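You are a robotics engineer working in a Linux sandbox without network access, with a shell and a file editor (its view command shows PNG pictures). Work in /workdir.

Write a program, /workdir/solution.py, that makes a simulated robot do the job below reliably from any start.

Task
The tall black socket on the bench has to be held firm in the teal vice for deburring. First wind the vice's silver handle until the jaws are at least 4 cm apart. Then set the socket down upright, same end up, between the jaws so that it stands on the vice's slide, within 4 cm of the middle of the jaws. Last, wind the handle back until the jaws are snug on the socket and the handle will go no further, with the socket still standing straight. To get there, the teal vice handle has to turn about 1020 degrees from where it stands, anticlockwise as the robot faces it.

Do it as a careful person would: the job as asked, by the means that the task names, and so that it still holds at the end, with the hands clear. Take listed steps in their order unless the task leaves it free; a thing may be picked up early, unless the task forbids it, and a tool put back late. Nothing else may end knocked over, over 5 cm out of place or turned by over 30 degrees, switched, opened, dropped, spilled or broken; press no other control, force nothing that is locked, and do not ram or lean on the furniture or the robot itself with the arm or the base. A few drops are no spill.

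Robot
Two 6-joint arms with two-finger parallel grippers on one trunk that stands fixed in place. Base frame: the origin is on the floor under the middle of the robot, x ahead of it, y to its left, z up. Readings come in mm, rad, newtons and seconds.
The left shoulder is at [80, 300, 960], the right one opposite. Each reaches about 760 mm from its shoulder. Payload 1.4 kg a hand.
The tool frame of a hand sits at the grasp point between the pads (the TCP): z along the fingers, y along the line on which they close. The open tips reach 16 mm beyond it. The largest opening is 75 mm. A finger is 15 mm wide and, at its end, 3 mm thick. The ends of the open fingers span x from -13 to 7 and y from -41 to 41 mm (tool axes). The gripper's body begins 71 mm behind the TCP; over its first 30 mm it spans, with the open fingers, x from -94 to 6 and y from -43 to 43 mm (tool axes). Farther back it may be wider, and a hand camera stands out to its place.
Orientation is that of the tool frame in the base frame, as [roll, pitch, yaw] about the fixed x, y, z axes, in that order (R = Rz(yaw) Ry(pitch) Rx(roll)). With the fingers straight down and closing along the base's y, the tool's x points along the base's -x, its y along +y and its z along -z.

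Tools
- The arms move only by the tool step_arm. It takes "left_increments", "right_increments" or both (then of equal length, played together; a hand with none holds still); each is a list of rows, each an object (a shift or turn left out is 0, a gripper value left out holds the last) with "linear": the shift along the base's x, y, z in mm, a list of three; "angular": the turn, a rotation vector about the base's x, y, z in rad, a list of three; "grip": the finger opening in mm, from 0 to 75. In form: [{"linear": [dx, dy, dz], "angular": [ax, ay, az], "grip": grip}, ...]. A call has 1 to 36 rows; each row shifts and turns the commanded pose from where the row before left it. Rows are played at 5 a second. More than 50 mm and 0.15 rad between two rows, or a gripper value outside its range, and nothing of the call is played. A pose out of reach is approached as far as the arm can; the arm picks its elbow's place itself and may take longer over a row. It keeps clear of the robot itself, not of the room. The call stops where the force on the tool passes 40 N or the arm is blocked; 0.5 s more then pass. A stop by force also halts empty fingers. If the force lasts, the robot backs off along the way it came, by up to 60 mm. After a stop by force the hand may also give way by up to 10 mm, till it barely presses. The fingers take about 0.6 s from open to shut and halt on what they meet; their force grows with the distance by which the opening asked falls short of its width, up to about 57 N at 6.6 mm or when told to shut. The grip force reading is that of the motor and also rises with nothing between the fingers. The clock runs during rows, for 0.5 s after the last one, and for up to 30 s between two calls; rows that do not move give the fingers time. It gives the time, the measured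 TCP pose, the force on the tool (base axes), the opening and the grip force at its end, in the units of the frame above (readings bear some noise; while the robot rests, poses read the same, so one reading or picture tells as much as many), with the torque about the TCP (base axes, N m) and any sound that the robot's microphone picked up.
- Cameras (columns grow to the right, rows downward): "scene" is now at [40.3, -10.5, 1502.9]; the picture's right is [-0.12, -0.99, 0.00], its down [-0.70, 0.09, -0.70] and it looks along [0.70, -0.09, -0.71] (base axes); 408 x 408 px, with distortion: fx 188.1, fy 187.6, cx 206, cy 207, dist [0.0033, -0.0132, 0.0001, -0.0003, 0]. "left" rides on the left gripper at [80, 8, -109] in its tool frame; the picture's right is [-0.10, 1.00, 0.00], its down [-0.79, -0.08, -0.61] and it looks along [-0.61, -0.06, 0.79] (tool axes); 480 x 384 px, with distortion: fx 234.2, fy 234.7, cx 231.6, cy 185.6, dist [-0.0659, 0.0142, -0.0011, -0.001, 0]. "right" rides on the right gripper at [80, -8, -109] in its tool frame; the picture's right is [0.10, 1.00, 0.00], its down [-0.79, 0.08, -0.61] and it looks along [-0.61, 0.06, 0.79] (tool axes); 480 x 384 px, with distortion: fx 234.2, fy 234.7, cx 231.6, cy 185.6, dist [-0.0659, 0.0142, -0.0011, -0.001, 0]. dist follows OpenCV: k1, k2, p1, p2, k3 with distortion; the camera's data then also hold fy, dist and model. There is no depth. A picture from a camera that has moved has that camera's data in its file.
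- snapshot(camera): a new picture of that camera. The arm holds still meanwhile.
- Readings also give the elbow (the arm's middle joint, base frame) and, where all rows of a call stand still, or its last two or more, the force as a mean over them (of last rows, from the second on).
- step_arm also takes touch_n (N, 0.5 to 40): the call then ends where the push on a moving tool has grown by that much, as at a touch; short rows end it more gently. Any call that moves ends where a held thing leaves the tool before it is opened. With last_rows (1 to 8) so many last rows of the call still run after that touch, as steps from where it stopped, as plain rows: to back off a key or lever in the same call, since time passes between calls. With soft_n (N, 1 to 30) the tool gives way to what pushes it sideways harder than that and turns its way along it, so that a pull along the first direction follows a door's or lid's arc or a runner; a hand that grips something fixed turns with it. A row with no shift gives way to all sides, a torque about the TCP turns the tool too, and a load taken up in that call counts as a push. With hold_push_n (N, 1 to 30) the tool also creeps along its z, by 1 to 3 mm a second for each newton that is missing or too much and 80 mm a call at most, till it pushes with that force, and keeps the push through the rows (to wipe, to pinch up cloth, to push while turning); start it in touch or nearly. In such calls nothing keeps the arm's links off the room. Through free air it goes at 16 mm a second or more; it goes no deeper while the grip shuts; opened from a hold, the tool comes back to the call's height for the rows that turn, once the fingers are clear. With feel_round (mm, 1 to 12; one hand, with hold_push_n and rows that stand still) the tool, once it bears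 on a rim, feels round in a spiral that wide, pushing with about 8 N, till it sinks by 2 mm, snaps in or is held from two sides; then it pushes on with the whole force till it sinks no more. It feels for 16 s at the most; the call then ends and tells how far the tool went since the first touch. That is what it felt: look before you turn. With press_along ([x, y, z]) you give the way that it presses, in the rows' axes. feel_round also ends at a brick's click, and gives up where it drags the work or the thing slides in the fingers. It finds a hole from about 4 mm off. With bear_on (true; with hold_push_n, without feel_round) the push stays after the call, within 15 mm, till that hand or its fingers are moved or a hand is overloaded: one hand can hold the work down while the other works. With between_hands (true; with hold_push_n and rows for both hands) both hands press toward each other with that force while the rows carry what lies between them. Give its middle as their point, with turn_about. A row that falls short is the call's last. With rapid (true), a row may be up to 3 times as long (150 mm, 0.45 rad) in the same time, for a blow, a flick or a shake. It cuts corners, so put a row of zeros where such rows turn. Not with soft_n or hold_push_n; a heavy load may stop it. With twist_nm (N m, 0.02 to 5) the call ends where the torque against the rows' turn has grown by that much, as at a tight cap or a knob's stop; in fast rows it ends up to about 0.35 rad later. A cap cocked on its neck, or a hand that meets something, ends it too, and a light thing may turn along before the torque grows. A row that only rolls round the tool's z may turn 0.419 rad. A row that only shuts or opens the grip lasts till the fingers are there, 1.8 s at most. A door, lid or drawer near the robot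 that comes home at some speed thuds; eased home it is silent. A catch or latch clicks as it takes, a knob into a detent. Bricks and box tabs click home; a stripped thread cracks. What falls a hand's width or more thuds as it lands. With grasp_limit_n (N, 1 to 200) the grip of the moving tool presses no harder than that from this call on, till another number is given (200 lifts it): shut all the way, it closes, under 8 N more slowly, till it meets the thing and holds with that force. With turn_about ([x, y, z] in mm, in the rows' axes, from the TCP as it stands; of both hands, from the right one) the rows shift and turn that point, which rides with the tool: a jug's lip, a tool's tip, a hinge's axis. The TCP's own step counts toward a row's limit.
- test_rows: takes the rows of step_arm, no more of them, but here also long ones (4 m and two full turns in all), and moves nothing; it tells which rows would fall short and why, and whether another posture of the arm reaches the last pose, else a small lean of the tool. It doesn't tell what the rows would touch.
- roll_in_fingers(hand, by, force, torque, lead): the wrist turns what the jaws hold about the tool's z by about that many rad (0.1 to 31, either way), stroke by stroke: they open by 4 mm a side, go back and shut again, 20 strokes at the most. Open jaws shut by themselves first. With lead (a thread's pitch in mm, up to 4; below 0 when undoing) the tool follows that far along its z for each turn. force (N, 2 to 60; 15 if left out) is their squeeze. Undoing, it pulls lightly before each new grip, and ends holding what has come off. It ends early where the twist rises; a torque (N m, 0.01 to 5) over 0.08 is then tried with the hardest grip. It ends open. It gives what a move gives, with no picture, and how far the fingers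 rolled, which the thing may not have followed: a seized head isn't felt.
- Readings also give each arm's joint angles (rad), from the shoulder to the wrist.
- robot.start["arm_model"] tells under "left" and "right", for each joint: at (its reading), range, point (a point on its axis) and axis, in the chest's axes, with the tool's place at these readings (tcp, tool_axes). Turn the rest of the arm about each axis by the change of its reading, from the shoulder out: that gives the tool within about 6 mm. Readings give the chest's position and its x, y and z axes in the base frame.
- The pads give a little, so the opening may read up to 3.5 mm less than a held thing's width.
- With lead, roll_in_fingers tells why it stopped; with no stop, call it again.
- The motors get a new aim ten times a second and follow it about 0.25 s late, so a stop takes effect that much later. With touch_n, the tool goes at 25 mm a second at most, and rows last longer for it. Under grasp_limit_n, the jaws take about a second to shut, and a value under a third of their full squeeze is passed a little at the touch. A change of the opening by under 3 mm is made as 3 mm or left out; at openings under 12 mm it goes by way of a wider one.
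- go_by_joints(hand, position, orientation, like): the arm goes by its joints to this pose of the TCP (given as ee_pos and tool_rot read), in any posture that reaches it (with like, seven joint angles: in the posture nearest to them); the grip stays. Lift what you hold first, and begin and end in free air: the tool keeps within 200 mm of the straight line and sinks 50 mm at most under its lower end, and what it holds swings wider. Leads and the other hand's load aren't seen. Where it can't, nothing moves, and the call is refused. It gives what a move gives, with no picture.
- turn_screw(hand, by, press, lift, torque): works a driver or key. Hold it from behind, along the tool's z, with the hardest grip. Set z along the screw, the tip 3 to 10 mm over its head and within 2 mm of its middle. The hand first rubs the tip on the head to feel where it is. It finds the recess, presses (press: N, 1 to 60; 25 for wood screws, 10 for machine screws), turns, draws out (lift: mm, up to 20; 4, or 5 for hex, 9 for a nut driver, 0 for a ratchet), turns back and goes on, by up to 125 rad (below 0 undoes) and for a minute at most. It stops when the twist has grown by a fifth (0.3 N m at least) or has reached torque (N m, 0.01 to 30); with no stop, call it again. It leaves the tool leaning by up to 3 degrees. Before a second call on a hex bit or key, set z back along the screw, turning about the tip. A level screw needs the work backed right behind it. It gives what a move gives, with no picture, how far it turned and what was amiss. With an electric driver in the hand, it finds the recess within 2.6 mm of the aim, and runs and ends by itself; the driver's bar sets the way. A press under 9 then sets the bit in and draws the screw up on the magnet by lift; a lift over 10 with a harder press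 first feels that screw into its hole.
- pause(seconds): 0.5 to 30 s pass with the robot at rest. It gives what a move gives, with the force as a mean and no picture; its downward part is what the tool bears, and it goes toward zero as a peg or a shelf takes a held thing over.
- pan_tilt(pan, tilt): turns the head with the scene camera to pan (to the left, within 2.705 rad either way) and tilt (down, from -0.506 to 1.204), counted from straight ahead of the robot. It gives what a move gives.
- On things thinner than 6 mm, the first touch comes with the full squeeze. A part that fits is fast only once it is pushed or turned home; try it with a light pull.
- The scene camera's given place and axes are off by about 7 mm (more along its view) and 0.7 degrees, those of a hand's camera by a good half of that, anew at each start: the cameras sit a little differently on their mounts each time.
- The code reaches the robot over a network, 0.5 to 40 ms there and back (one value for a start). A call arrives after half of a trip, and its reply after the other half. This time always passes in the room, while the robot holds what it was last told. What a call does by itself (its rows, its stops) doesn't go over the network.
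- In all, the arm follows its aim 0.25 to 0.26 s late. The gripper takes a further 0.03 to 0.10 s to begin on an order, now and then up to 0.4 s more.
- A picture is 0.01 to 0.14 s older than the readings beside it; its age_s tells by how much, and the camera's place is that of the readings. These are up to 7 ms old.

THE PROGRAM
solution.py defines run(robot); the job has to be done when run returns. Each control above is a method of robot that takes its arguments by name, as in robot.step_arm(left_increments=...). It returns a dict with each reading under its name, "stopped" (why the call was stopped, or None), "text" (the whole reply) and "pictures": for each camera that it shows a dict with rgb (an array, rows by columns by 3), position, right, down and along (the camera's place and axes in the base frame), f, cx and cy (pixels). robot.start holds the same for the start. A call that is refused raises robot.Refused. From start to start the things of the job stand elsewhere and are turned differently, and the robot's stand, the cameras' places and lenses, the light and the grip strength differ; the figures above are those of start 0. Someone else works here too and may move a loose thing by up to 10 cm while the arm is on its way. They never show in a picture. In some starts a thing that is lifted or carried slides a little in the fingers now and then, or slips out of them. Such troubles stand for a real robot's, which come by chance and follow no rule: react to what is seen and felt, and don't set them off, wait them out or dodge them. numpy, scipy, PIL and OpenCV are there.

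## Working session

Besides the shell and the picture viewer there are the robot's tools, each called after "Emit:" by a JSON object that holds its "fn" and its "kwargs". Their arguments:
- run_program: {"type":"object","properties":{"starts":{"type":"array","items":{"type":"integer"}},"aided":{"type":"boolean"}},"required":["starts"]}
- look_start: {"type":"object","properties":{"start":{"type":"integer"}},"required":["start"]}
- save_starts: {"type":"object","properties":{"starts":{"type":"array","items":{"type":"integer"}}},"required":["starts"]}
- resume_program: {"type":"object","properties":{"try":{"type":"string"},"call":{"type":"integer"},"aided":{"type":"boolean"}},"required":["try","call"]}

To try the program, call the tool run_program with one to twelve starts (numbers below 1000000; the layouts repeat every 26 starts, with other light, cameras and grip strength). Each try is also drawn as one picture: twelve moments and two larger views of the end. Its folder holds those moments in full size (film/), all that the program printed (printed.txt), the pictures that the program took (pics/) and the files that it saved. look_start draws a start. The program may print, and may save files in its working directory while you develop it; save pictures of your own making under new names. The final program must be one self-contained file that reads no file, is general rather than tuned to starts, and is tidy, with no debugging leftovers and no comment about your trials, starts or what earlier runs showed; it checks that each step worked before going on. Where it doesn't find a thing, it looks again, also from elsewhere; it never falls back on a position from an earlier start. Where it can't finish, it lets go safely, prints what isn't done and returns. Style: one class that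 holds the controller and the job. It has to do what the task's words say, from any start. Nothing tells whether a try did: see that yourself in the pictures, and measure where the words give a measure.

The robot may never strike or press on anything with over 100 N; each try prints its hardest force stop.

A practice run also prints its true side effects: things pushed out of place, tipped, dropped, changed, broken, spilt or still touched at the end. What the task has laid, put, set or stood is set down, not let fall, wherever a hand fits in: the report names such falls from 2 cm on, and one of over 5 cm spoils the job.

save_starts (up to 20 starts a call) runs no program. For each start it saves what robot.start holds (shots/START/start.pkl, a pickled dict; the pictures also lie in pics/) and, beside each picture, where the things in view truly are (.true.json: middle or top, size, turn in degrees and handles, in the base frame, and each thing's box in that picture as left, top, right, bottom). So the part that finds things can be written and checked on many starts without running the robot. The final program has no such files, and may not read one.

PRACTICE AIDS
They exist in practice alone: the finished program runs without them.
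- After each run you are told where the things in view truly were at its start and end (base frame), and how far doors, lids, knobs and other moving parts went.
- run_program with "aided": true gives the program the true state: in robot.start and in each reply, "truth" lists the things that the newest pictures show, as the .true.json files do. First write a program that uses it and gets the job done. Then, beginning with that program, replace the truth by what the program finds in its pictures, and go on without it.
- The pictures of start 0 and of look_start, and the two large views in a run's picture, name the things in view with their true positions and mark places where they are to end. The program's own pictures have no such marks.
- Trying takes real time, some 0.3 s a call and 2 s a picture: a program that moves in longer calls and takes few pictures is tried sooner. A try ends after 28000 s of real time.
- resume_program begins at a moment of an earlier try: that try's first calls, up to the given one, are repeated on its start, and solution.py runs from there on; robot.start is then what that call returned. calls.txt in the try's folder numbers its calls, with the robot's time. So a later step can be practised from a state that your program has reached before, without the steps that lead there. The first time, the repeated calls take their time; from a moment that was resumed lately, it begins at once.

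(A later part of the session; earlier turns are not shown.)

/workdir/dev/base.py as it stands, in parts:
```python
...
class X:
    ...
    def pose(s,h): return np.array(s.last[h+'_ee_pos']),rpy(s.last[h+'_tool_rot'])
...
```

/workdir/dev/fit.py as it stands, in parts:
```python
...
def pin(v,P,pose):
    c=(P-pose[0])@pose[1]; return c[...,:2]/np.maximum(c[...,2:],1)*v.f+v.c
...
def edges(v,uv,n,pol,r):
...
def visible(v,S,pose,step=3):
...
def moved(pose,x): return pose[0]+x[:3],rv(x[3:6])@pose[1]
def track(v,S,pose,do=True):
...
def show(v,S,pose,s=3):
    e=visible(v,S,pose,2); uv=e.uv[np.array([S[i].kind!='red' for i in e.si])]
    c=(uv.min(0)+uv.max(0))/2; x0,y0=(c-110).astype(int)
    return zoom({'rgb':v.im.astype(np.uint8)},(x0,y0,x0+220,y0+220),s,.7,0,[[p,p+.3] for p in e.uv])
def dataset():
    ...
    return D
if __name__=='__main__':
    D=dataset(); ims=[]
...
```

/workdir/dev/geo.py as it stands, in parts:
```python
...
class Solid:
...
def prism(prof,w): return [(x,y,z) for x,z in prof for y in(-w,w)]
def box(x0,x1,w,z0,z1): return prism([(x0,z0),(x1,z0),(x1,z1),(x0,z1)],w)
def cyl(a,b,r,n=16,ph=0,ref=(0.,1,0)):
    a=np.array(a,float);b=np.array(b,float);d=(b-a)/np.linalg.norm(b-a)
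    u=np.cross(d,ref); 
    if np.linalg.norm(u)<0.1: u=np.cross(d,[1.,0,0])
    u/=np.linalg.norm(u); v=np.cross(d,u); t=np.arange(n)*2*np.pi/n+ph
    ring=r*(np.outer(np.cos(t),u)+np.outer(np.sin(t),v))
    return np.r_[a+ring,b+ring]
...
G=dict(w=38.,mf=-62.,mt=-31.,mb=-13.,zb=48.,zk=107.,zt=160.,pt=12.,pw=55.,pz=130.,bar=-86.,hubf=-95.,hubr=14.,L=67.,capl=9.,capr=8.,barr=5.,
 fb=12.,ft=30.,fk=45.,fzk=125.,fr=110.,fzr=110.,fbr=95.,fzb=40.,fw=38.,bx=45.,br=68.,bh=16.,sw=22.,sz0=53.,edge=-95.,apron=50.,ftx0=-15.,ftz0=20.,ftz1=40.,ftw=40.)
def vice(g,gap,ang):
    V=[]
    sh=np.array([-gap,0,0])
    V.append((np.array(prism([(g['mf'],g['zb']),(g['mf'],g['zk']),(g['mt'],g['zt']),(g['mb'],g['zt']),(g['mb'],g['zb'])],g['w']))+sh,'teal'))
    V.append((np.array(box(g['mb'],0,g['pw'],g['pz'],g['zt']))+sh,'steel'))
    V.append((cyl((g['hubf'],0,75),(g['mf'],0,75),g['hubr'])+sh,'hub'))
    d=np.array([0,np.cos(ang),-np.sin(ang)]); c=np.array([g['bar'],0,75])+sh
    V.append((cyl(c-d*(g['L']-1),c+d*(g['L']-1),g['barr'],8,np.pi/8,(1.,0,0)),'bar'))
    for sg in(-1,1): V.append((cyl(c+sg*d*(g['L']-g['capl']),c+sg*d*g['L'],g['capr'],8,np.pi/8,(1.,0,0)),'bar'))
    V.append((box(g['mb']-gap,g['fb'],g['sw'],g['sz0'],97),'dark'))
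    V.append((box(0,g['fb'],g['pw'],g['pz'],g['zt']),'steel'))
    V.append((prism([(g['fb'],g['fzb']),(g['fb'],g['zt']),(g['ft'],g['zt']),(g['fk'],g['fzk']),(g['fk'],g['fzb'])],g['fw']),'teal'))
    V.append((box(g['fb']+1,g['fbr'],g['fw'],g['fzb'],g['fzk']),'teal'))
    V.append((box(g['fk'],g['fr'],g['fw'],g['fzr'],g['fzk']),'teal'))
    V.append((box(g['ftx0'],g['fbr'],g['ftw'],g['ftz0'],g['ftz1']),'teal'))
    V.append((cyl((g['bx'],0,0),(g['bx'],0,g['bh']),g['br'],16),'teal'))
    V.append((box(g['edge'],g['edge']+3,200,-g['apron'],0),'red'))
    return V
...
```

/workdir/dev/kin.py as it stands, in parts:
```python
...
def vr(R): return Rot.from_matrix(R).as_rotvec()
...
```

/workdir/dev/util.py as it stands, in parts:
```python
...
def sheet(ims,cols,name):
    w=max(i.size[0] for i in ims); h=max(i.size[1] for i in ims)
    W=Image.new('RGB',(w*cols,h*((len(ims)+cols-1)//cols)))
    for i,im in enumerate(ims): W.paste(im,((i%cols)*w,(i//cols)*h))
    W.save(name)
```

View /workdir/m1.png

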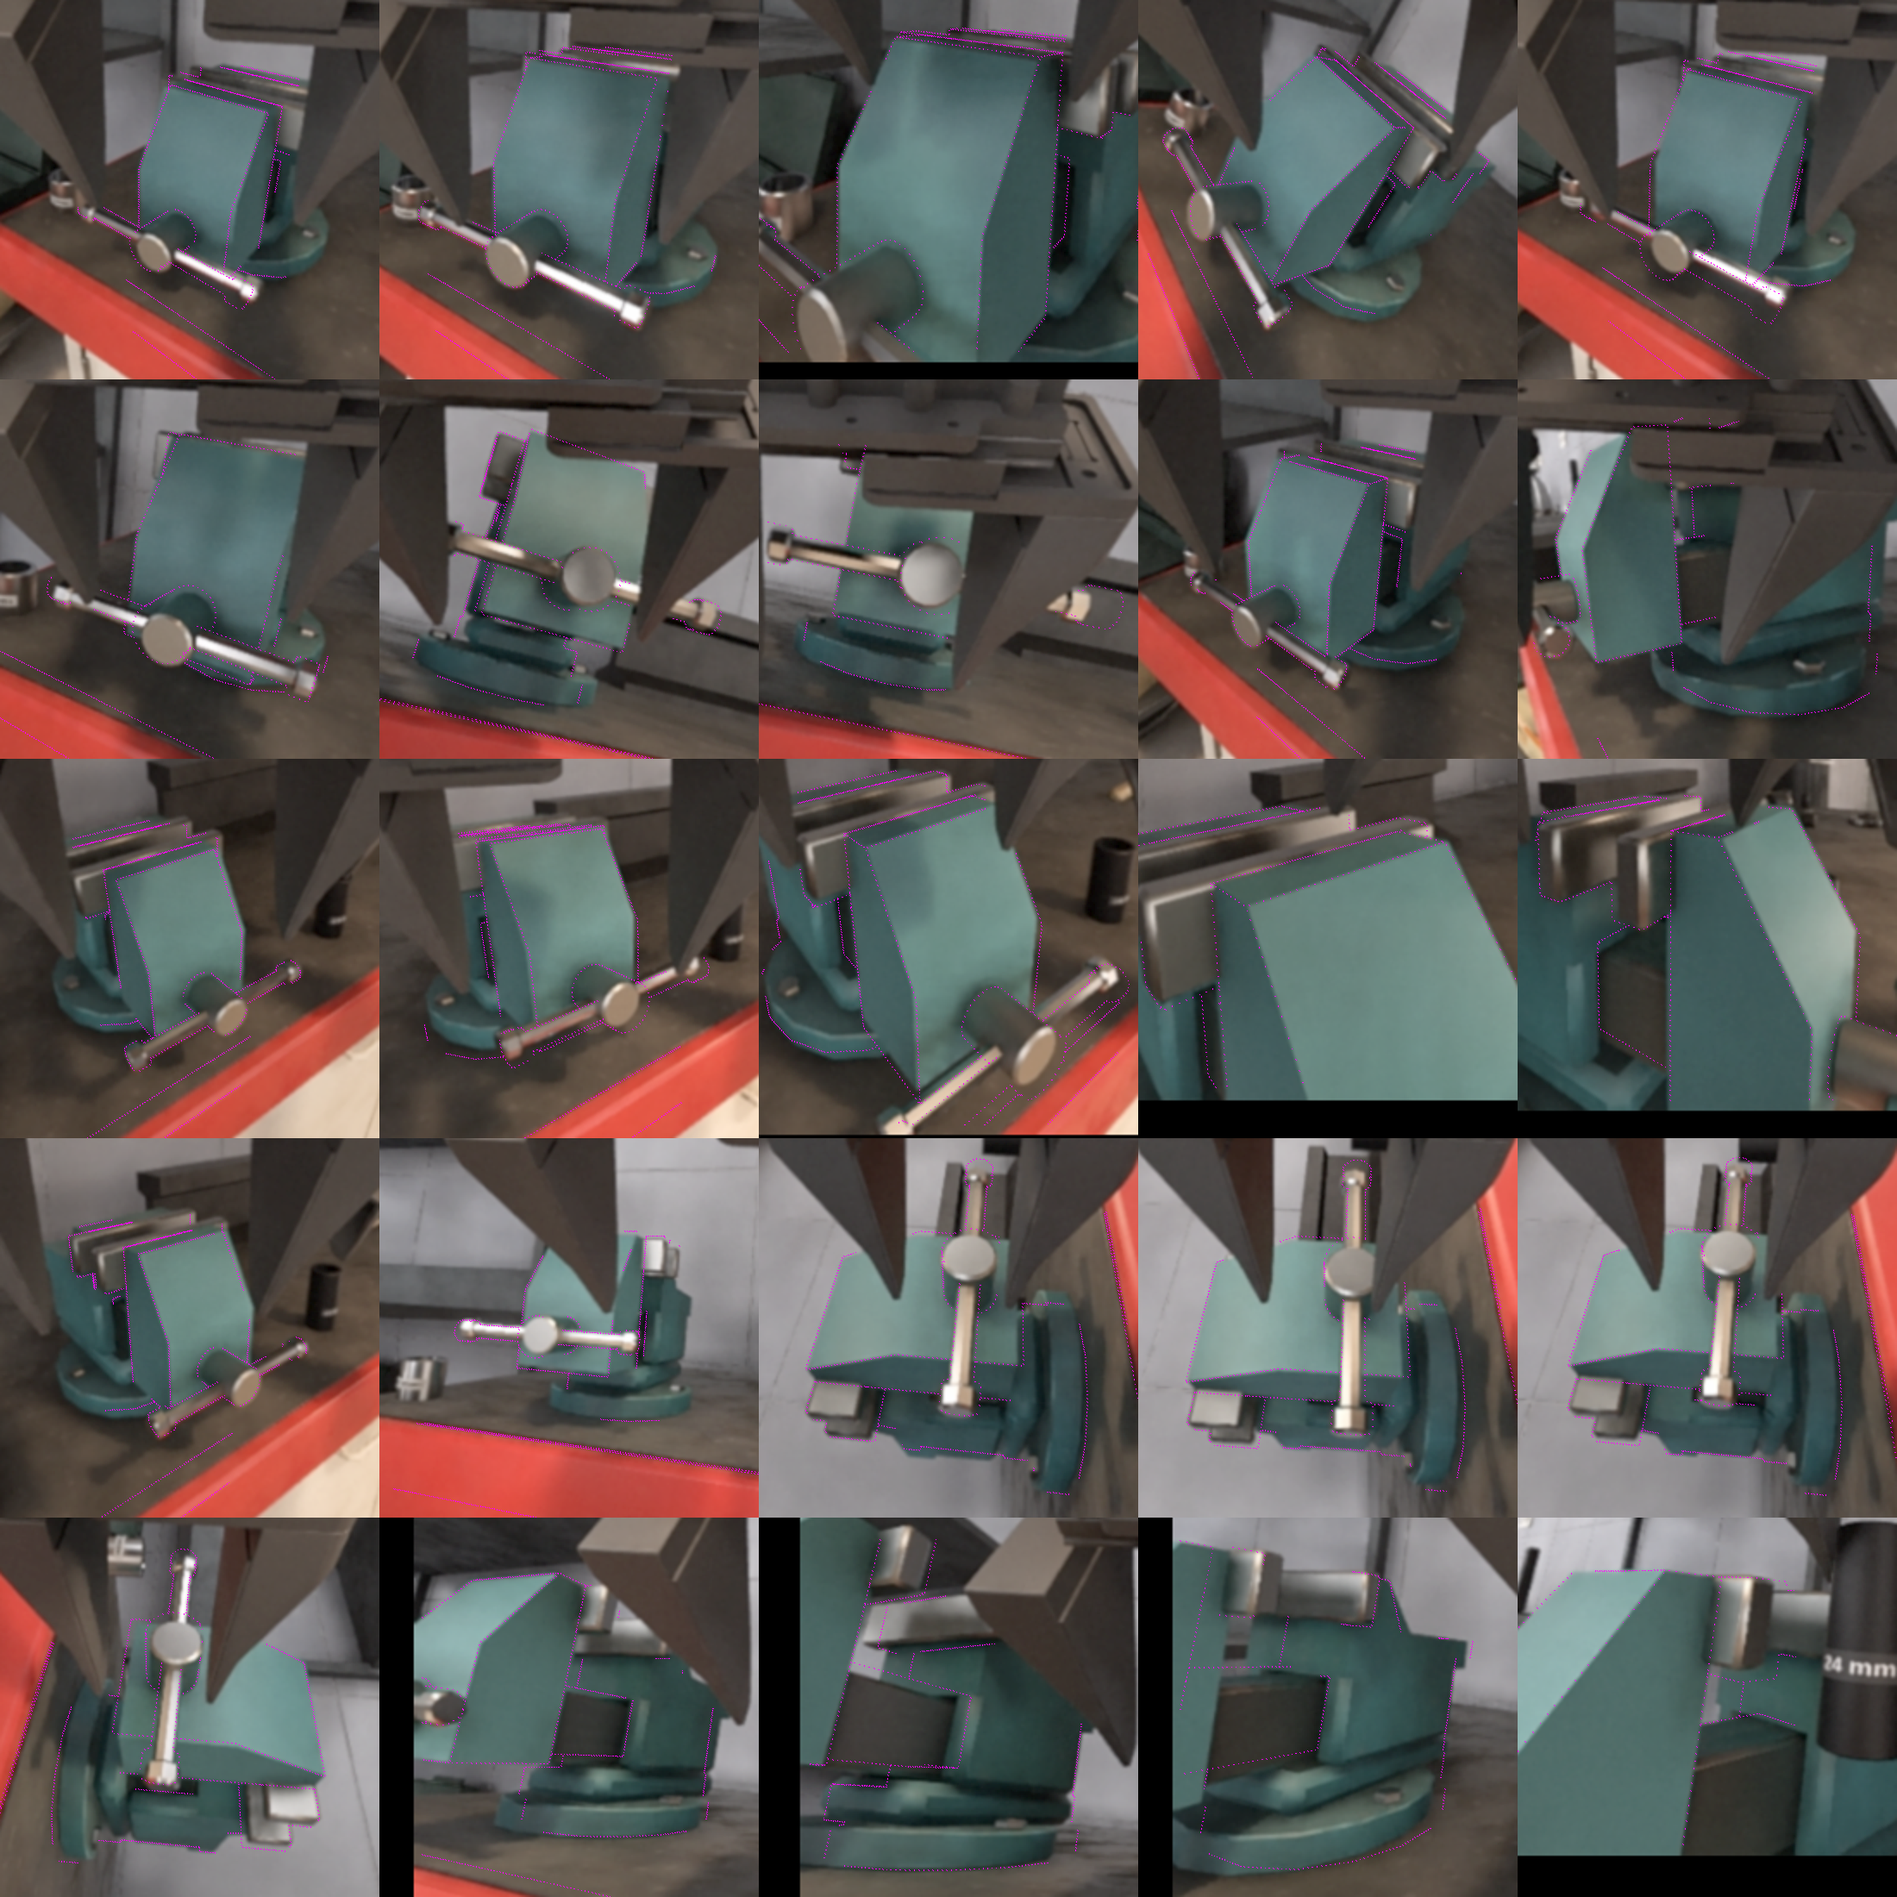

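```bash
cd /workdir && cat > dev/t11.py <<'E'
from fit import *
D=dataset(); poses=pickle.load(open('dev/poses.pkl','rb')); g=dict(G)
for d,p in zip(D,poses):
    d.read=d.pose
    if np.linalg.norm(vr(p[1]@d.pose[1].T))<.05: d.pose=p
    else: d.bad=1
def poly(v,pts,pose,k=4): return cv2.convexHull((pin(v,np.array(pts,float),pose)*16).astype(np.int32))
def cost(g,DD):
    c=0
    for d in DD:
        V=vice(g,d.gap,d.ang); m=np.zeros(d.v.hid.shape,np.uint8); r=m.copy(); o=m.copy()
        for pts,k in V:
            if k=='red':
                pts=np.array(pts); pts[:,1]*=.5
                if ((pts-d.pose[0])@d.pose[1])[:,2].min()<20: continue
            cv2.fillConvexPoly({'teal':m,'red':r}.get(k,o),poly(d.v,pts,d.pose),1,shift=4)
        c-=(d.T*m*(1-o)).sum()+(d.R*r).sum()
    return c
for d in D:
    d.T=np.clip((d.v.teal-.12)/.06,-1,1)*(d.v.hid==0); d.R=np.clip((-d.v.teal-.6)/.1,-1,1)*(d.v.hid==0)
DD=[d for d in D if not hasattr(d,'bad')]
best=cost(g,DD)
for step in(16,8,4,2,1):
    for rep in range(2):
        for k in 'edge apron bx br bh fbr fr fzr fzk fk ft fw ftx0 ftz0 ftz1 ftw'.split():
            if step>4 and k not in('edge','bx','br','fbr','fr','apron'): continue
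            for s in(step,-step):
                while True:
                    h=dict(g); h[k]+=s; c=cost(h,DD)
                    if c<best-20: best=c; g=h
                    else: break
    print(step,best,g)
pickle.dump(g,open('dev/g.pkl','wb'))
E
time python3 dev/t11.py
```

```text
16 -317345.3 {'w': 38.0, 'mf': -62.0, 'mt': -31.0, 'mb': -13.0, 'zb': 48.0, 'zk': 107.0, 'zt': 160.0, 'pt': 12.0, 'pw': 55.0, 'pz': 130.0, 'bar': -86.0, 'hubf': -95.0, 'hubr': 14.0, 'L': 67.0, 'capl': 9.0, 'capr': 8.0, 'barr': 5.0, 'fb': 12.0, 'ft': 30.0, 'fk': 45.0, 'fzk': 125.0, 'fr': 110.0, 'fzr': 110.0, 'fbr': 111.0, 'fzb': 40.0, 'fw': 38.0, 'bx': 45.0, 'br': 68.0, 'bh': 16.0, 'sw': 22.0, 'sz0': 53.0, 'edge': -127.0, 'apron': 50.0, 'ftx0': -15.0, 'ftz0': 20.0, 'ftz1': 40.0, 'ftw': 40.0}
8 -349106.62 {'w': 38.0, 'mf': -62.0, 'mt': -31.0, 'mb': -13.0, 'zb': 48.0, 'zk': 107.0, 'zt': 160.0, 'pt': 12.0, 'pw': 55.0, 'pz': 130.0, 'bar': -86.0, 'hubf': -95.0, 'hubr': 14.0, 'L': 67.0, 'capl': 9.0, 'capr': 8.0, 'barr': 5.0, 'fb': 12.0, 'ft': 30.0, 'fk': 45.0, 'fzk': 125.0, 'fr': 102.0, 'fzr': 110.0, 'fbr': 103.0, 'fzb': 40.0, 'fw': 38.0, 'bx': 37.0, 'br': 68.0, 'bh': 16.0, 'sw': 22.0, 'sz0': 53.0, 'edge': -111.0, 'apron': 74.0, 'ftx0': -15.0, 'ftz0': 20.0, 'ftz1': 40.0, 'ftw': 40.0}
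4 -355766.78 {'w': 38.0, 'mf': -62.0, 'mt': -31.0, 'mb': -13.0, 'zb': 48.0, 'zk': 107.0, 'zt': 160.0, 'pt': 12.0, 'pw': 55.0, 'pz': 130.0, 'bar': -86.0, 'hubf': -95.0, 'hubr': 14.0, 'L': 67.0, 'capl': 9.0, 'capr': 8.0, 'barr': 5.0, 'fb': 12.0, 'ft': -10.0, 'fk': 49.0, 'fzk': 121.0, 'fr': 102.0, 'fzr': 110.0, 'fbr': 107.0, 'fzb': 40.0, 'fw': 38.0, 'bx': 37.0, 'br': 68.0, 'bh': 16.0, 'sw': 22.0, 'sz0': 53.0, 'edge': -107.0, 'apron': 74.0, 'ftx0': -15.0, 'ftz0': 24.0, 'ftz1': 44.0, 'ftw': 36.0}
2 -356005.78 {'w': 38.0, 'mf': -62.0, 'mt': -31.0, 'mb': -13.0, 'zb': 48.0, 'zk': 107.0, 'zt': 160.0, 'pt': 12.0, 'pw': 55.0, 'pz': 130.0, 'bar': -86.0, 'hubf': -95.0, 'hubr': 14.0, 'L': 67.0, 'capl': 9.0, 'capr': 8.0, 'barr': 5.0, 'fb': 12.0, 'ft': -10.0, 'fk': 49.0, 'fzk': 121.0, 'fr': 102.0, 'fzr': 110.0, 'fbr': 103.0, 'fzb': 40.0, 'fw': 40.0, 'bx': 37.0, 'br': 68.0, 'bh': 16.0, 'sw': 22.0, 'sz0': 53.0, 'edge': -107.0, 'apron': 74.0, 'ftx0': -17.0, 'ftz0': 24.0, 'ftz1': 44.0, 'ftw': 34.0}
1 -356065.12 {'w': 38.0, 'mf': -62.0, 'mt': -31.0, 'mb': -13.0, 'zb': 48.0, 'zk': 107.0, 'zt': 160.0, 'pt': 12.0, 'pw': 55.0, 'pz': 130.0, 'bar': -86.0, 'hubf': -95.0, 'hubr': 14.0, 'L': 67.0, 'capl': 9.0, 'capr': 8.0, 'barr': 5.0, 'fb': 12.0, 'ft': -10.0, 'fk': 49.0, 'fzk': 121.0, 'fr': 102.0, 'fzr': 110.0, 'fbr': 103.0, 'fzb': 40.0, 'fw': 40.0, 'bx': 37.0, 'br': 67.0, 'bh': 17.0, 'sw': 22.0, 'sz0': 53.0, 'edge': -107.0, 'apron': 74.0, 'ftx0': -17.0, 'ftz0': 24.0, 'ftz1': 44.0, 'ftw': 34.0}
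real	0m5.175s
user	0m5.237s
sys	0m0.158s
```

```bash
cd /workdir && sed -i "s/V.append((box(g\['edge'\],g\['edge'\]+3,200,-g\['apron'\],0),'red'))/V.append((box(g['edge'],g['edge']+3,150,-g['apron'],g['az']),'red'))/; s/V.append((cyl((g\['bx'\],0,0),(g\['bx'\],0,g\['bh'\]),g\['br'\],16),'teal'))/V.append((cyl((g['bx'],0,g['bz']),(g['bx'],0,g['bh']),g['br'],16),'teal'))/; s/ftw=40.)/ftw=40.,az=0.,bz=0.)/" dev/geo.py && cat > dev/t12.py <<'E'
from fit import *
D=dataset(); g=dict(G); g.update(pickle.load(open('dev/g.pkl','rb'))); g['ft']=30.; g['fr']=110.; g['fbr']=100.; g['fw']=38.
free=[k for k in g if k not in('pt','bar','pw','fzb','bz')]
for d in D:
    d.read=d.pose; d.pose,q=track(d.v,[Solid(*s) for s in vice(g,d.gap,d.ang)],d.read)
for it,r in enumerate((6,5,4,4,3,3,2,2)):
    A=[];b=[]; n=len(free); N=n+6*len(D)
    for j,d in enumerate(D):
        S=[Solid(*s) for s in vice(g,d.gap,d.ang)]; e=visible(d.v,S,d.pose); o,w=edges(d.v,e.uv,e.n,e.pol,r)
        def f(g,pose):
            V=np.concatenate([np.array(s[0],float) for s in vice(g,d.gap,d.ang)]); return ((pin(d.v,V[e.ia]*(1-e.t)+V[e.ib]*e.t,pose)-e.uv)*e.n).sum(1)
        Jm=np.zeros((len(o),N))
        for i,k in enumerate(free): Jm[:,i]=f({**g,k:g[k]+.01},d.pose)/.01
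        for i in range(6): x=np.zeros(6); x[i]=1e-4; Jm[:,n+6*j+i]=f(g,moved(d.pose,x))/1e-4
        A.append(Jm*w[:,None]); b.append(o*w)
    A=np.concatenate(A); b=np.concatenate(b)
    pw=np.r_[np.full(n,.3),np.tile([.15,.15,.15,30,30,30],len(D))]
    pr=np.r_[np.zeros(n),np.concatenate([np.r_[d.read[0]-d.pose[0],vr(d.read[1]@d.pose[1].T)] for d in D])]
    x=np.zeros(N)
    for k in range(8):
        w=1/(1+((A@x-b)/(r/5))**2) if k else np.ones(len(b))/(1+(b/r)**2)
        x=np.linalg.solve((A.T*w)@A+np.diag(pw**2),(A.T*w)@b+pw**2*pr)
    for i,k in enumerate(free): g[k]=round(g[k]+x[i],2)
    for j,d in enumerate(D): d.pose=moved(d.pose,x[n+6*j:n+6*j+6])
    print(r,np.median(np.abs(A@x-b)))
print({k:float(v) for k,v in g.items()}); pickle.dump(g,open('dev/g2.pkl','wb'))
ims=[]
for d in D:
    print(d.name,d.pose[0]-d.read[0],np.degrees(vr(d.pose[1]@d.read[1].T)))
for j in (1,3,6,9,12,14,16,17,20,21,22,23,24,26,13,11): d=D[j]; ims.append(show(d.v,[Solid(*s) for s in vice(g,d.gap,d.ang)],d.pose,2))
sheet(ims,4,'m1.png')
E
time python3 dev/t12.py
```

```text
6 0.5365473180181703
5 0.48373499038283696
4 0.4236655731430904
4 0.4207263936406467
3 0.37433249839301086
3 0.3708124515059673
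2 0.3225270066575149
2 0.31828135287772563
{'w': 37.54, 'mf': -61.41, 'mt': -33.39, 'mb': -12.63, 'zb': 48.13, 'zk': 105.84, 'zt': 157.21, 'pt': 12.0, 'pw': 55.0, 'pz': 129.77, 'bar': -86.0, 'hubf': -95.11, 'hubr': 11.65, 'L': 65.52, 'capl': 5.84, 'capr': 5.86, 'barr': 3.75, 'fb': 2.33, 'ft': 30.05, 'fk': 52.27, 'fzk': 121.09, 'fr': 118.49, 'fzr': 95.61, 'fbr': 103.71, 'fzb': 40.0, 'fw': 41.31, 'bx': 36.5, 'br': 68.73, 'bh': 18.25, 'sw': 29.13, 'sz0': 46.34, 'edge': -106.32, 'apron': 85.5, 'ftx0': -12.81, 'ftz0': 24.68, 'ftz1': 41.35, 'ftw': 36.21, 'az': -0.67, 'bz': 0.0}
005_start2 3 [-1.15  7.56 -8.69] [ 0.46 -1.84 -1.64]
005_start2 5 [-1.79  6.4  -7.59] [ 0.63 -2.06 -1.56]
005_start2 7 [-7.8   3.64 -6.34] [ 0.73 -0.5  -0.98]
005_start2 9 [-5.78  6.07 -9.2 ] [ 0.87 -1.58 -1.37]
005_start2 11 [-2.1   8.02 -7.69] [ 0.33 -1.77 -1.37]
005_start2 13 [ 0.03  6.   -5.39] [ 0.29 -1.31 -1.58]
005_start2 15 [-2.52  3.83  4.49] [ 1.1   0.49 -0.92]
005_start2 19 [-2.45  3.77  9.57] [ 0.72  1.56 -0.8 ]
005_start2 21 [-4.22  8.86 -9.88] [ 0.42 -1.89 -1.78]
005_start2 23 [-2.84  5.61  5.59] [-1.07  0.17 -1.3 ]
005_start2 35 [  6.69  -6.99 -20.78] [ 0.11 -0.81  0.4 ]
005_start2 37 [  9.71  -8.49 -15.36] [ 0.46 -0.19 -0.08]
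005_start2 39 [  2.12  -5.68 -17.77] [ 0.04 -0.05 -0.33]
005_start2 41 [ -0.2   -5.71 -14.98] [ 0.6   0.31 -0.48]
005_start2 43 [ -2.08 -10.39 -14.51] [-0.33  0.42  0.02]
005_start2 49 [  8.09 -10.38 -19.44] [ 0.02 -0.32  0.3 ]
007_start2 1 [-1.57  4.32 12.35] [ 1.24  1.71 -0.38]
007_start2 3 [-3.94 -4.9   7.46] [ 1.17  0.65 -0.34]
007_start2 24 [-5.1  -3.02  7.39] [ 1.39  0.62 -0.22]
007_start2 45 [-3.17 -4.87  7.5 ] [ 1.37  0.54 -0.53]
007_start2 51 [-5.51 -2.55  4.27] [ 1.1   1.1  -0.56]
007_start2 54 [-9.98 14.81  7.3 ] [ 0.8   0.78 -1.34]
007_start2 59 [-14.6   12.8    8.31] [-0.23  0.42 -1.52]
007_start2 65 [-13.43  12.97  -3.33] [ 0.68 -0.13 -1.4 ]
007_start2 71 [-13.97   5.49  -7.48] [ 0.99 -0.02 -0.84]
007_start2 91 [-8.49  0.8  -8.52] [ 1.62  1.55 -0.47]
007_start2 93 [ -7.79   3.74 -15.04] [ 2.3  -1.07 -1.06]
real	0m20.203s
user	0m27.069s
sys	0m0.275s
```

View /workdir/m1.png

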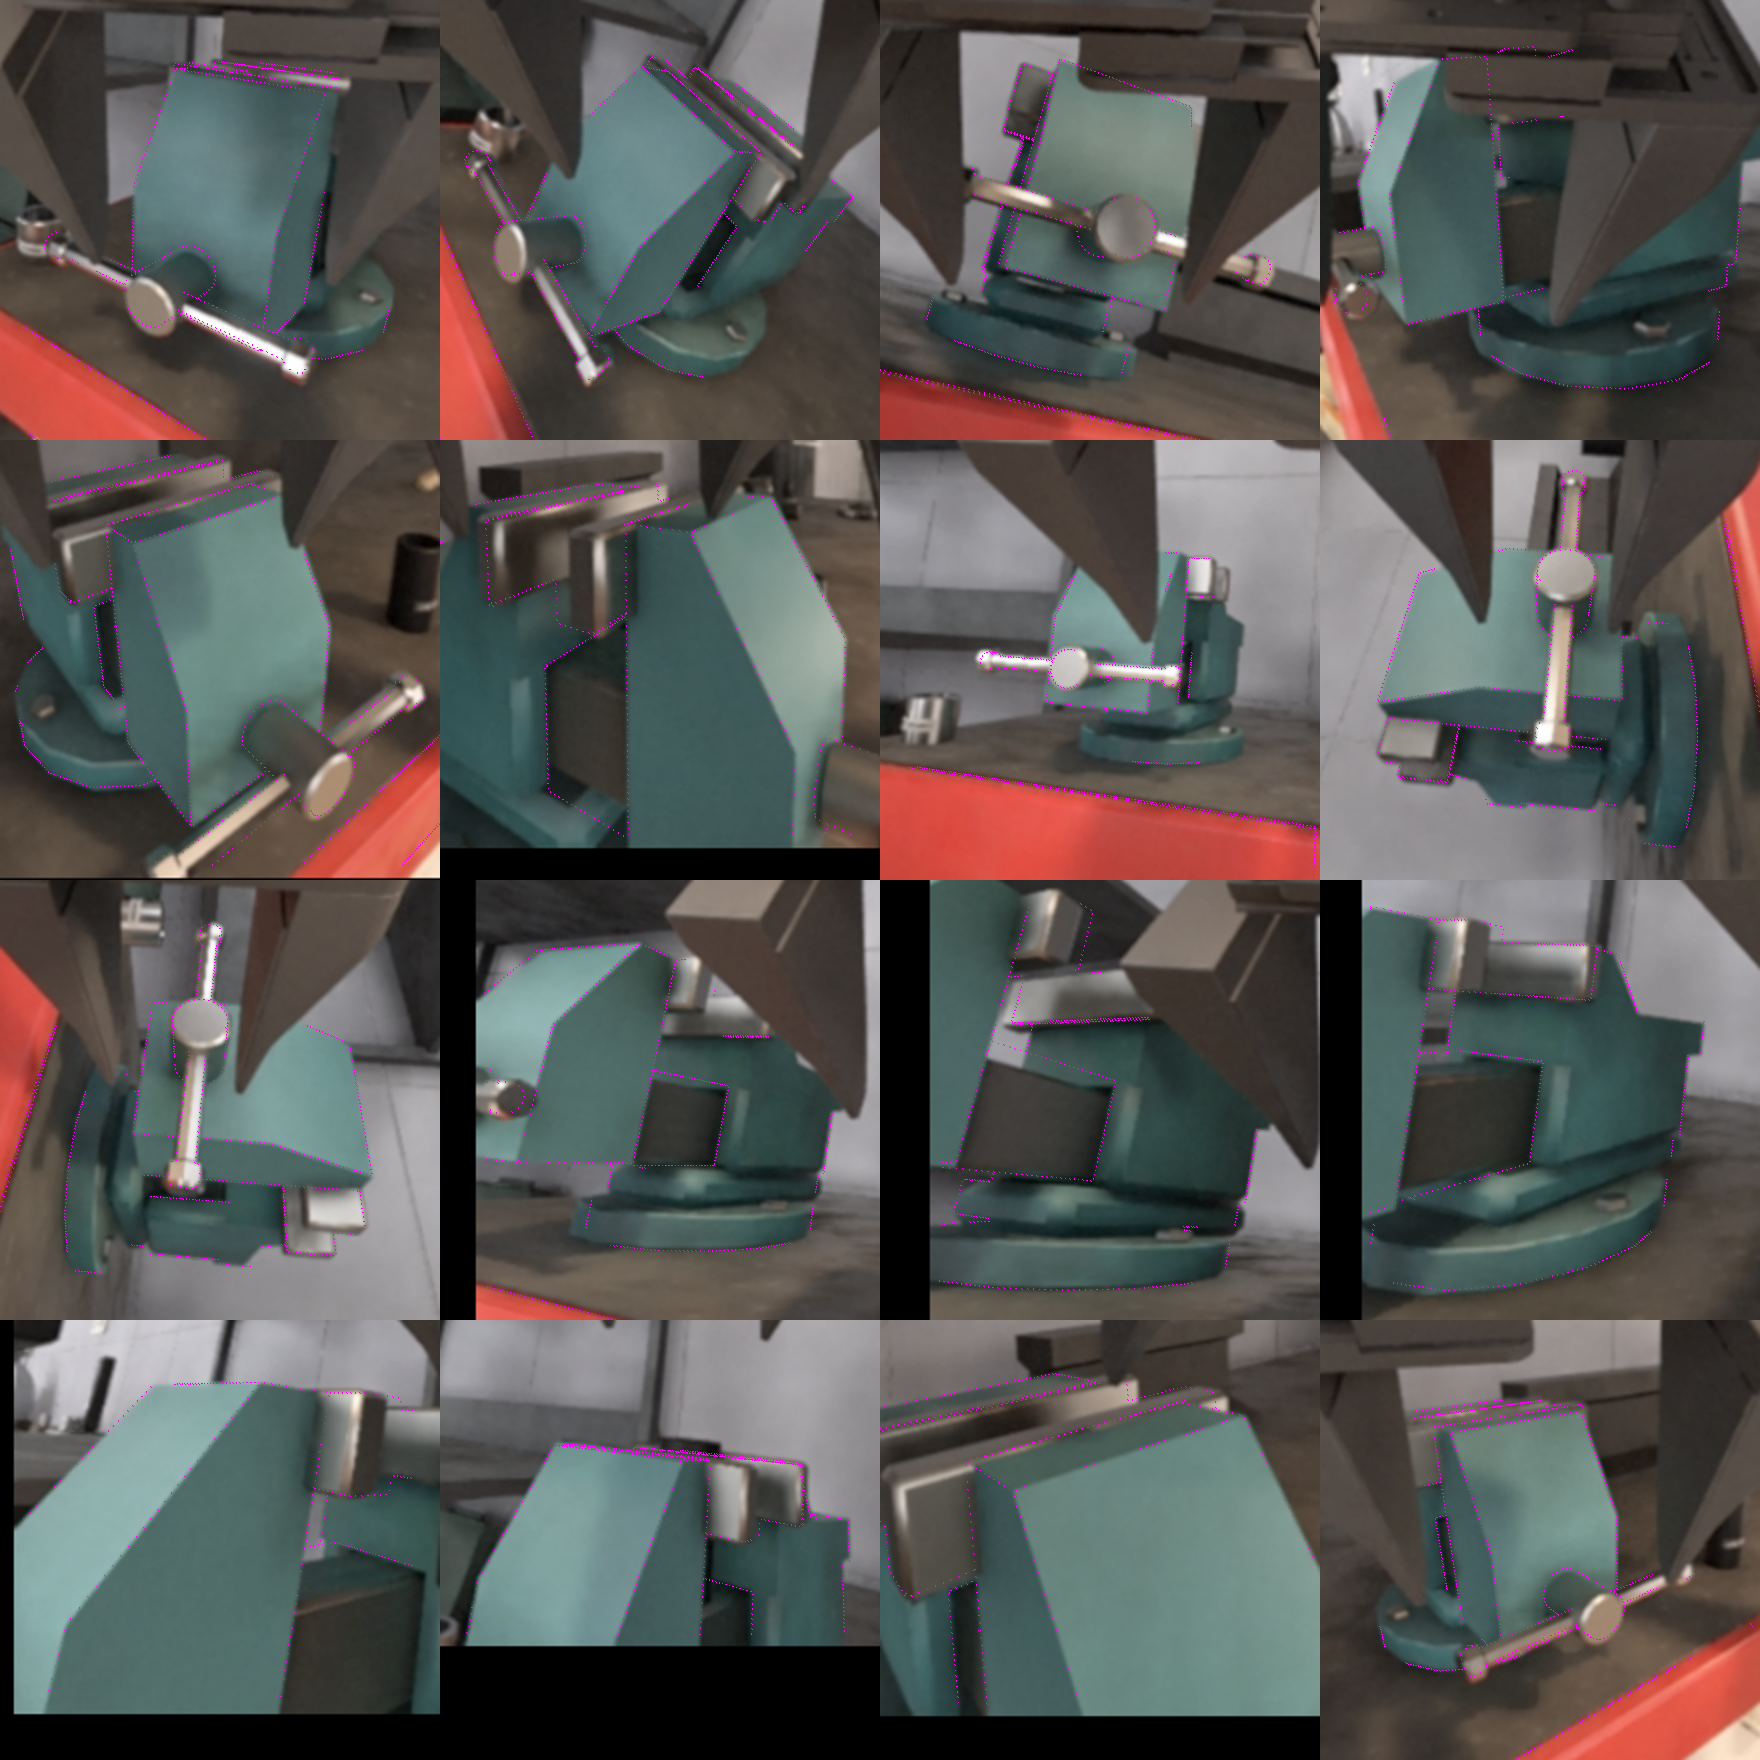

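```bash
cd /workdir && cat > dev/model2.py <<'E'
from fit import *
G2=dict(w=37.5,mf=-61.4,mt=-33.4,mb=-12.6,zb=48.1,zk=105.8,zt=157.2,pw=55.,pz=130.,pzt=157.5,pm=0.,pf=0.,bar=-86.,hz=75.,hubf=-95.,hubr=13.,L=66.,capl=8.,capr=7.,barr=4.5,
 fb=11.,ft=30.,fk=50.,fzk=121.,fr=115.,fzr=100.,fbr=103.,fzb=44.,fw=38.,bx=36.5,br=68.,bh=18.,sw=24.,sz0=50.,sz1=95.,edge=-106.,apron=80.,az=0.,ftx0=-13.,ftx1=100.,ftz0=24.,ftz1=42.,ftw=38.,bph=0.,tw=26.,tz=99.)
def vice2(g,gap,ang,socket=True):
    V=[]; sh=np.array([-gap,0,0]); z=g['hz']
    V.append((np.array(prism([(g['mf'],g['zb']),(g['mf'],g['zk']),(g['mt'],g['zt']),(g['mb'],g['zt']),(g['mb'],g['zb'])],g['w']))+sh,'teal'))
    V.append((np.array(box(g['mb'],g['pm'],g['pw'],g['pz'],g['pzt']))+sh,'steel'))
    V.append((cyl((g['hubf'],0,z),(g['mf'],0,z),g['hubr'])+sh,'hub'))
    d=np.array([0,np.cos(ang),-np.sin(ang)]); c=np.array([g['bar'],0,z])+sh
    V.append((cyl(c-d*(g['L']-1),c+d*(g['L']-1),g['barr'],8,np.pi/8,(1.,0,0)),'bar'))
    for sg in(-1,1): V.append((cyl(c+sg*d*(g['L']-g['capl']),c+sg*d*g['L'],g['capr'],8,np.pi/8,(1.,0,0)),'bar'))
    V.append((box(g['mb']-gap,g['fb']+5,g['sw'],g['sz0'],g['sz1']),'dark'))
    V.append((box(g['pf'],g['fb'],g['pw'],g['pz'],g['pzt']),'steel'))
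    V.append((prism([(g['fb'],g['fzb']),(g['fb'],g['zt']),(g['ft'],g['zt']),(g['fk'],g['fzk']),(g['fk'],g['fzb'])],g['fw']),'teal'))
    V.append((box(g['fb']+1,g['fbr'],g['fw'],g['fzb'],g['fzk']),'teal'))
    V.append((box(g['fk'],g['fr'],g['fw'],g['fzr'],g['fzk']),'teal'))
    V.append((box(g['ftx0'],g['ftx1'],g['ftw'],g['ftz0'],g['ftz1']),'teal'))
    V.append((cyl((g['bx'],0,0),(g['bx'],0,g['bh']),g['br'],16,g['bph']/50),'teal'))
    V.append((box(g['edge'],g['edge']+3,150,-g['apron'],g['az']),'red'))
    if socket: V.append((cyl((-33,-220,0),(-33,-220,75),17.5,24),'black'))
    V.append((cyl((-43,181,0),(-43,181,38),19.5,24),'silver'))
    return V
if __name__=='__main__':
    D=dataset(); g=dict(G2)
    free=[k for k in g if k not in('fzb',)]
    def V(g,d): return vice2(g,d.gap,d.ang,not(d.name[:3]=='007' and int(d.name.split()[1])>=59))
    for d in D:
        d.read=d.pose; d.pose,q=track(d.v,[Solid(*s) for s in V(g,d)],d.read)
    for it,r in enumerate((8,8,6,5,4,4,3,3,3,2,2)):
        A=[];b=[]; n=len(free); N=n+6*len(D)
        for j,d in enumerate(D):
            S=[Solid(*s) for s in V(g,d)]; e=visible(d.v,S,d.pose); o,w=edges(d.v,e.uv,e.n,e.pol,r)
            kind=np.array([s.kind for s in S])[e.si]; w=w*np.where(np.isin(kind,['bar','hub','steel']),.4,1)
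            def f(g,pose):
                W=np.concatenate([np.array(s[0],float) for s in V(g,d)]); return ((pin(d.v,W[e.ia]*(1-e.t)+W[e.ib]*e.t,pose)-e.uv)*e.n).sum(1)
            Jm=np.zeros((len(o),N))
            for i,k in enumerate(free): Jm[:,i]=f({**g,k:g[k]+.01},d.pose)/.01
            for i in range(6): x=np.zeros(6); x[i]=1e-4; Jm[:,n+6*j+i]=f(g,moved(d.pose,x))/1e-4
            A.append(Jm*w[:,None]); b.append(o*w)
        A=np.concatenate(A); b=np.concatenate(b)
        pw=np.r_[np.full(n,.1),np.tile([.03,.03,.03,10,10,10],len(D))]
        pr=np.r_[np.zeros(n),np.concatenate([np.r_[d.read[0]-d.pose[0],vr(d.read[1]@d.pose[1].T)] for d in D])]
        x=np.zeros(N)
        for k in range(12):
            w=1/(1+((A@x-b)/(r/5))**2) if k else np.ones(len(b))
            x=np.linalg.solve((A.T*w)@A+np.diag(pw**2),(A.T*w)@b+pw**2*pr)
        for i,k in enumerate(free): g[k]=round(g[k]+x[i],2)
        for j,d in enumerate(D): d.pose=moved(d.pose,x[n+6*j:n+6*j+6])
        print(r,np.median(np.abs(A@x-b)))
    print({k:float(v) for k,v in g.items()}); pickle.dump((g,[d.pose for d in D]),open('dev/g2.pkl','wb'))
    ims=[]
    for d in D:
        print(d.name,d.pose[0]-d.read[0],np.degrees(vr(d.pose[1]@d.read[1].T)))
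    for j in (3,12,14,17,22,23): d=D[j]; ims.append(show(d.v,[Solid(*s) for s in V(g,d)][:-3],d.pose,3))
    sheet(ims,3,'m1.png')
E
time python3 dev/model2.py
```

```text
8 0.46868264881254723
8 0.47382097310293914
6 0.42980751649511884
5 0.3959298842631266
4 0.35889629232431497
4 0.3558326897046133
3 0.31161244358203294
3 0.30491641200893627
3 0.304967042456739
2 0.25584794151294754
2 0.2520492245507757
{'w': 39.3, 'mf': -63.96, 'mt': -35.34, 'mb': -13.6, 'zb': 48.93, 'zk': 108.49, 'zt': 161.99, 'pw': 59.14, 'pz': 134.23, 'pzt': 162.24, 'pm': -6.29, 'pf': -1.77, 'bar': -92.76, 'hz': 76.36, 'hubf': -99.04, 'hubr': 11.98, 'L': 69.0, 'capl': 5.44, 'capr': 5.4, 'barr': 3.33, 'fb': 3.41, 'ft': 33.18, 'fk': 52.77, 'fzk': 125.5, 'fr': 121.74, 'fzr': 99.47, 'fbr': 107.01, 'fzb': 44.0, 'fw': 43.63, 'bx': 37.88, 'br': 71.34, 'bh': 19.12, 'sw': 20.13, 'sz0': 48.12, 'sz1': 95.88, 'edge': -109.83, 'apron': 88.12, 'az': -1.32, 'ftx0': -12.87, 'ftx1': 118.12, 'ftz0': 25.75, 'ftz1': 43.56, 'ftw': 36.5, 'bph': -0.09, 'tw': 26.0, 'tz': 99.0}
005_start2 3 [-13.39   0.72  -5.15] [ 0.7  -2.67 -1.38]
005_start2 5 [-12.11   0.25  -4.72] [ 0.89 -2.83 -1.21]
005_start2 7 [-14.47  -1.49  -1.01] [ 0.95 -0.71 -0.83]
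005_start2 9 [-14.01  -0.13  -2.34] [ 1.05 -1.69 -1.26]
005_start2 11 [-13.79   0.62  -5.03] [ 0.74 -2.67 -0.92]
005_start2 13 [-9.73 -2.31 -3.96] [ 1.55 -1.99 -0.39]
005_start2 15 [-12.59   5.19   4.08] [ 1.2   0.11 -0.64]
005_start2 19 [-15.7    3.78   5.68] [ 0.95 -0.15 -0.44]
005_start2 21 [-15.2    0.15  -8.26] [ 0.66 -3.08 -1.32]
005_start2 23 [-5.27 -2.49 13.27] [-2.09  0.13 -0.92]
005_start2 35 [ -8.38   1.54 -18.84] [-0.1  -2.4  -0.24]
005_start2 37 [ -1.39  -1.42 -12.31] [ 0.2  -0.98 -0.44]
005_start2 39 [ -4.17  -1.28 -10.63] [ 0.06 -0.1  -0.42]
005_start2 41 [-5.91 -2.08 -8.93] [ 0.51  0.07 -0.31]
005_start2 43 [-5.58 -4.74 -8.21] [ 0.02  0.26 -0.11]
005_start2 49 [ -4.46  -1.65 -15.35] [-0.15 -1.28  0.01]
007_start2 1 [-16.76  -0.78  13.28] [ 1.08  1.17 -0.79]
007_start2 3 [-13.14  -0.94   8.25] [ 1.11  0.38 -0.23]
007_start2 24 [-14.99   0.74   8.1 ] [ 1.38  0.21 -0.15]
007_start2 45 [-12.95  -0.38   8.11] [ 1.22  0.27 -0.47]
007_start2 51 [-15.2   -7.35   4.32] [ 1.14  0.64 -0.56]
007_start2 54 [-16.23   4.18   5.76] [ 1.07  0.19 -1.11]
007_start2 59 [-19.07   1.8    7.3 ] [ 0.3   0.13 -1.18]
007_start2 65 [-18.17   4.43   0.49] [ 0.67 -0.3  -1.31]
007_start2 71 [-17.59  -0.91  -3.24] [ 0.96 -0.21 -0.67]
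007_start2 91 [-16.99  -4.65  -5.71] [ 1.17 -0.74 -0.62]
007_start2 93 [-15.62  -3.21  -8.53] [ 1.75 -1.13 -0.74]
real	0m32.131s
user	0m41.449s
sys	0m0.459s
```

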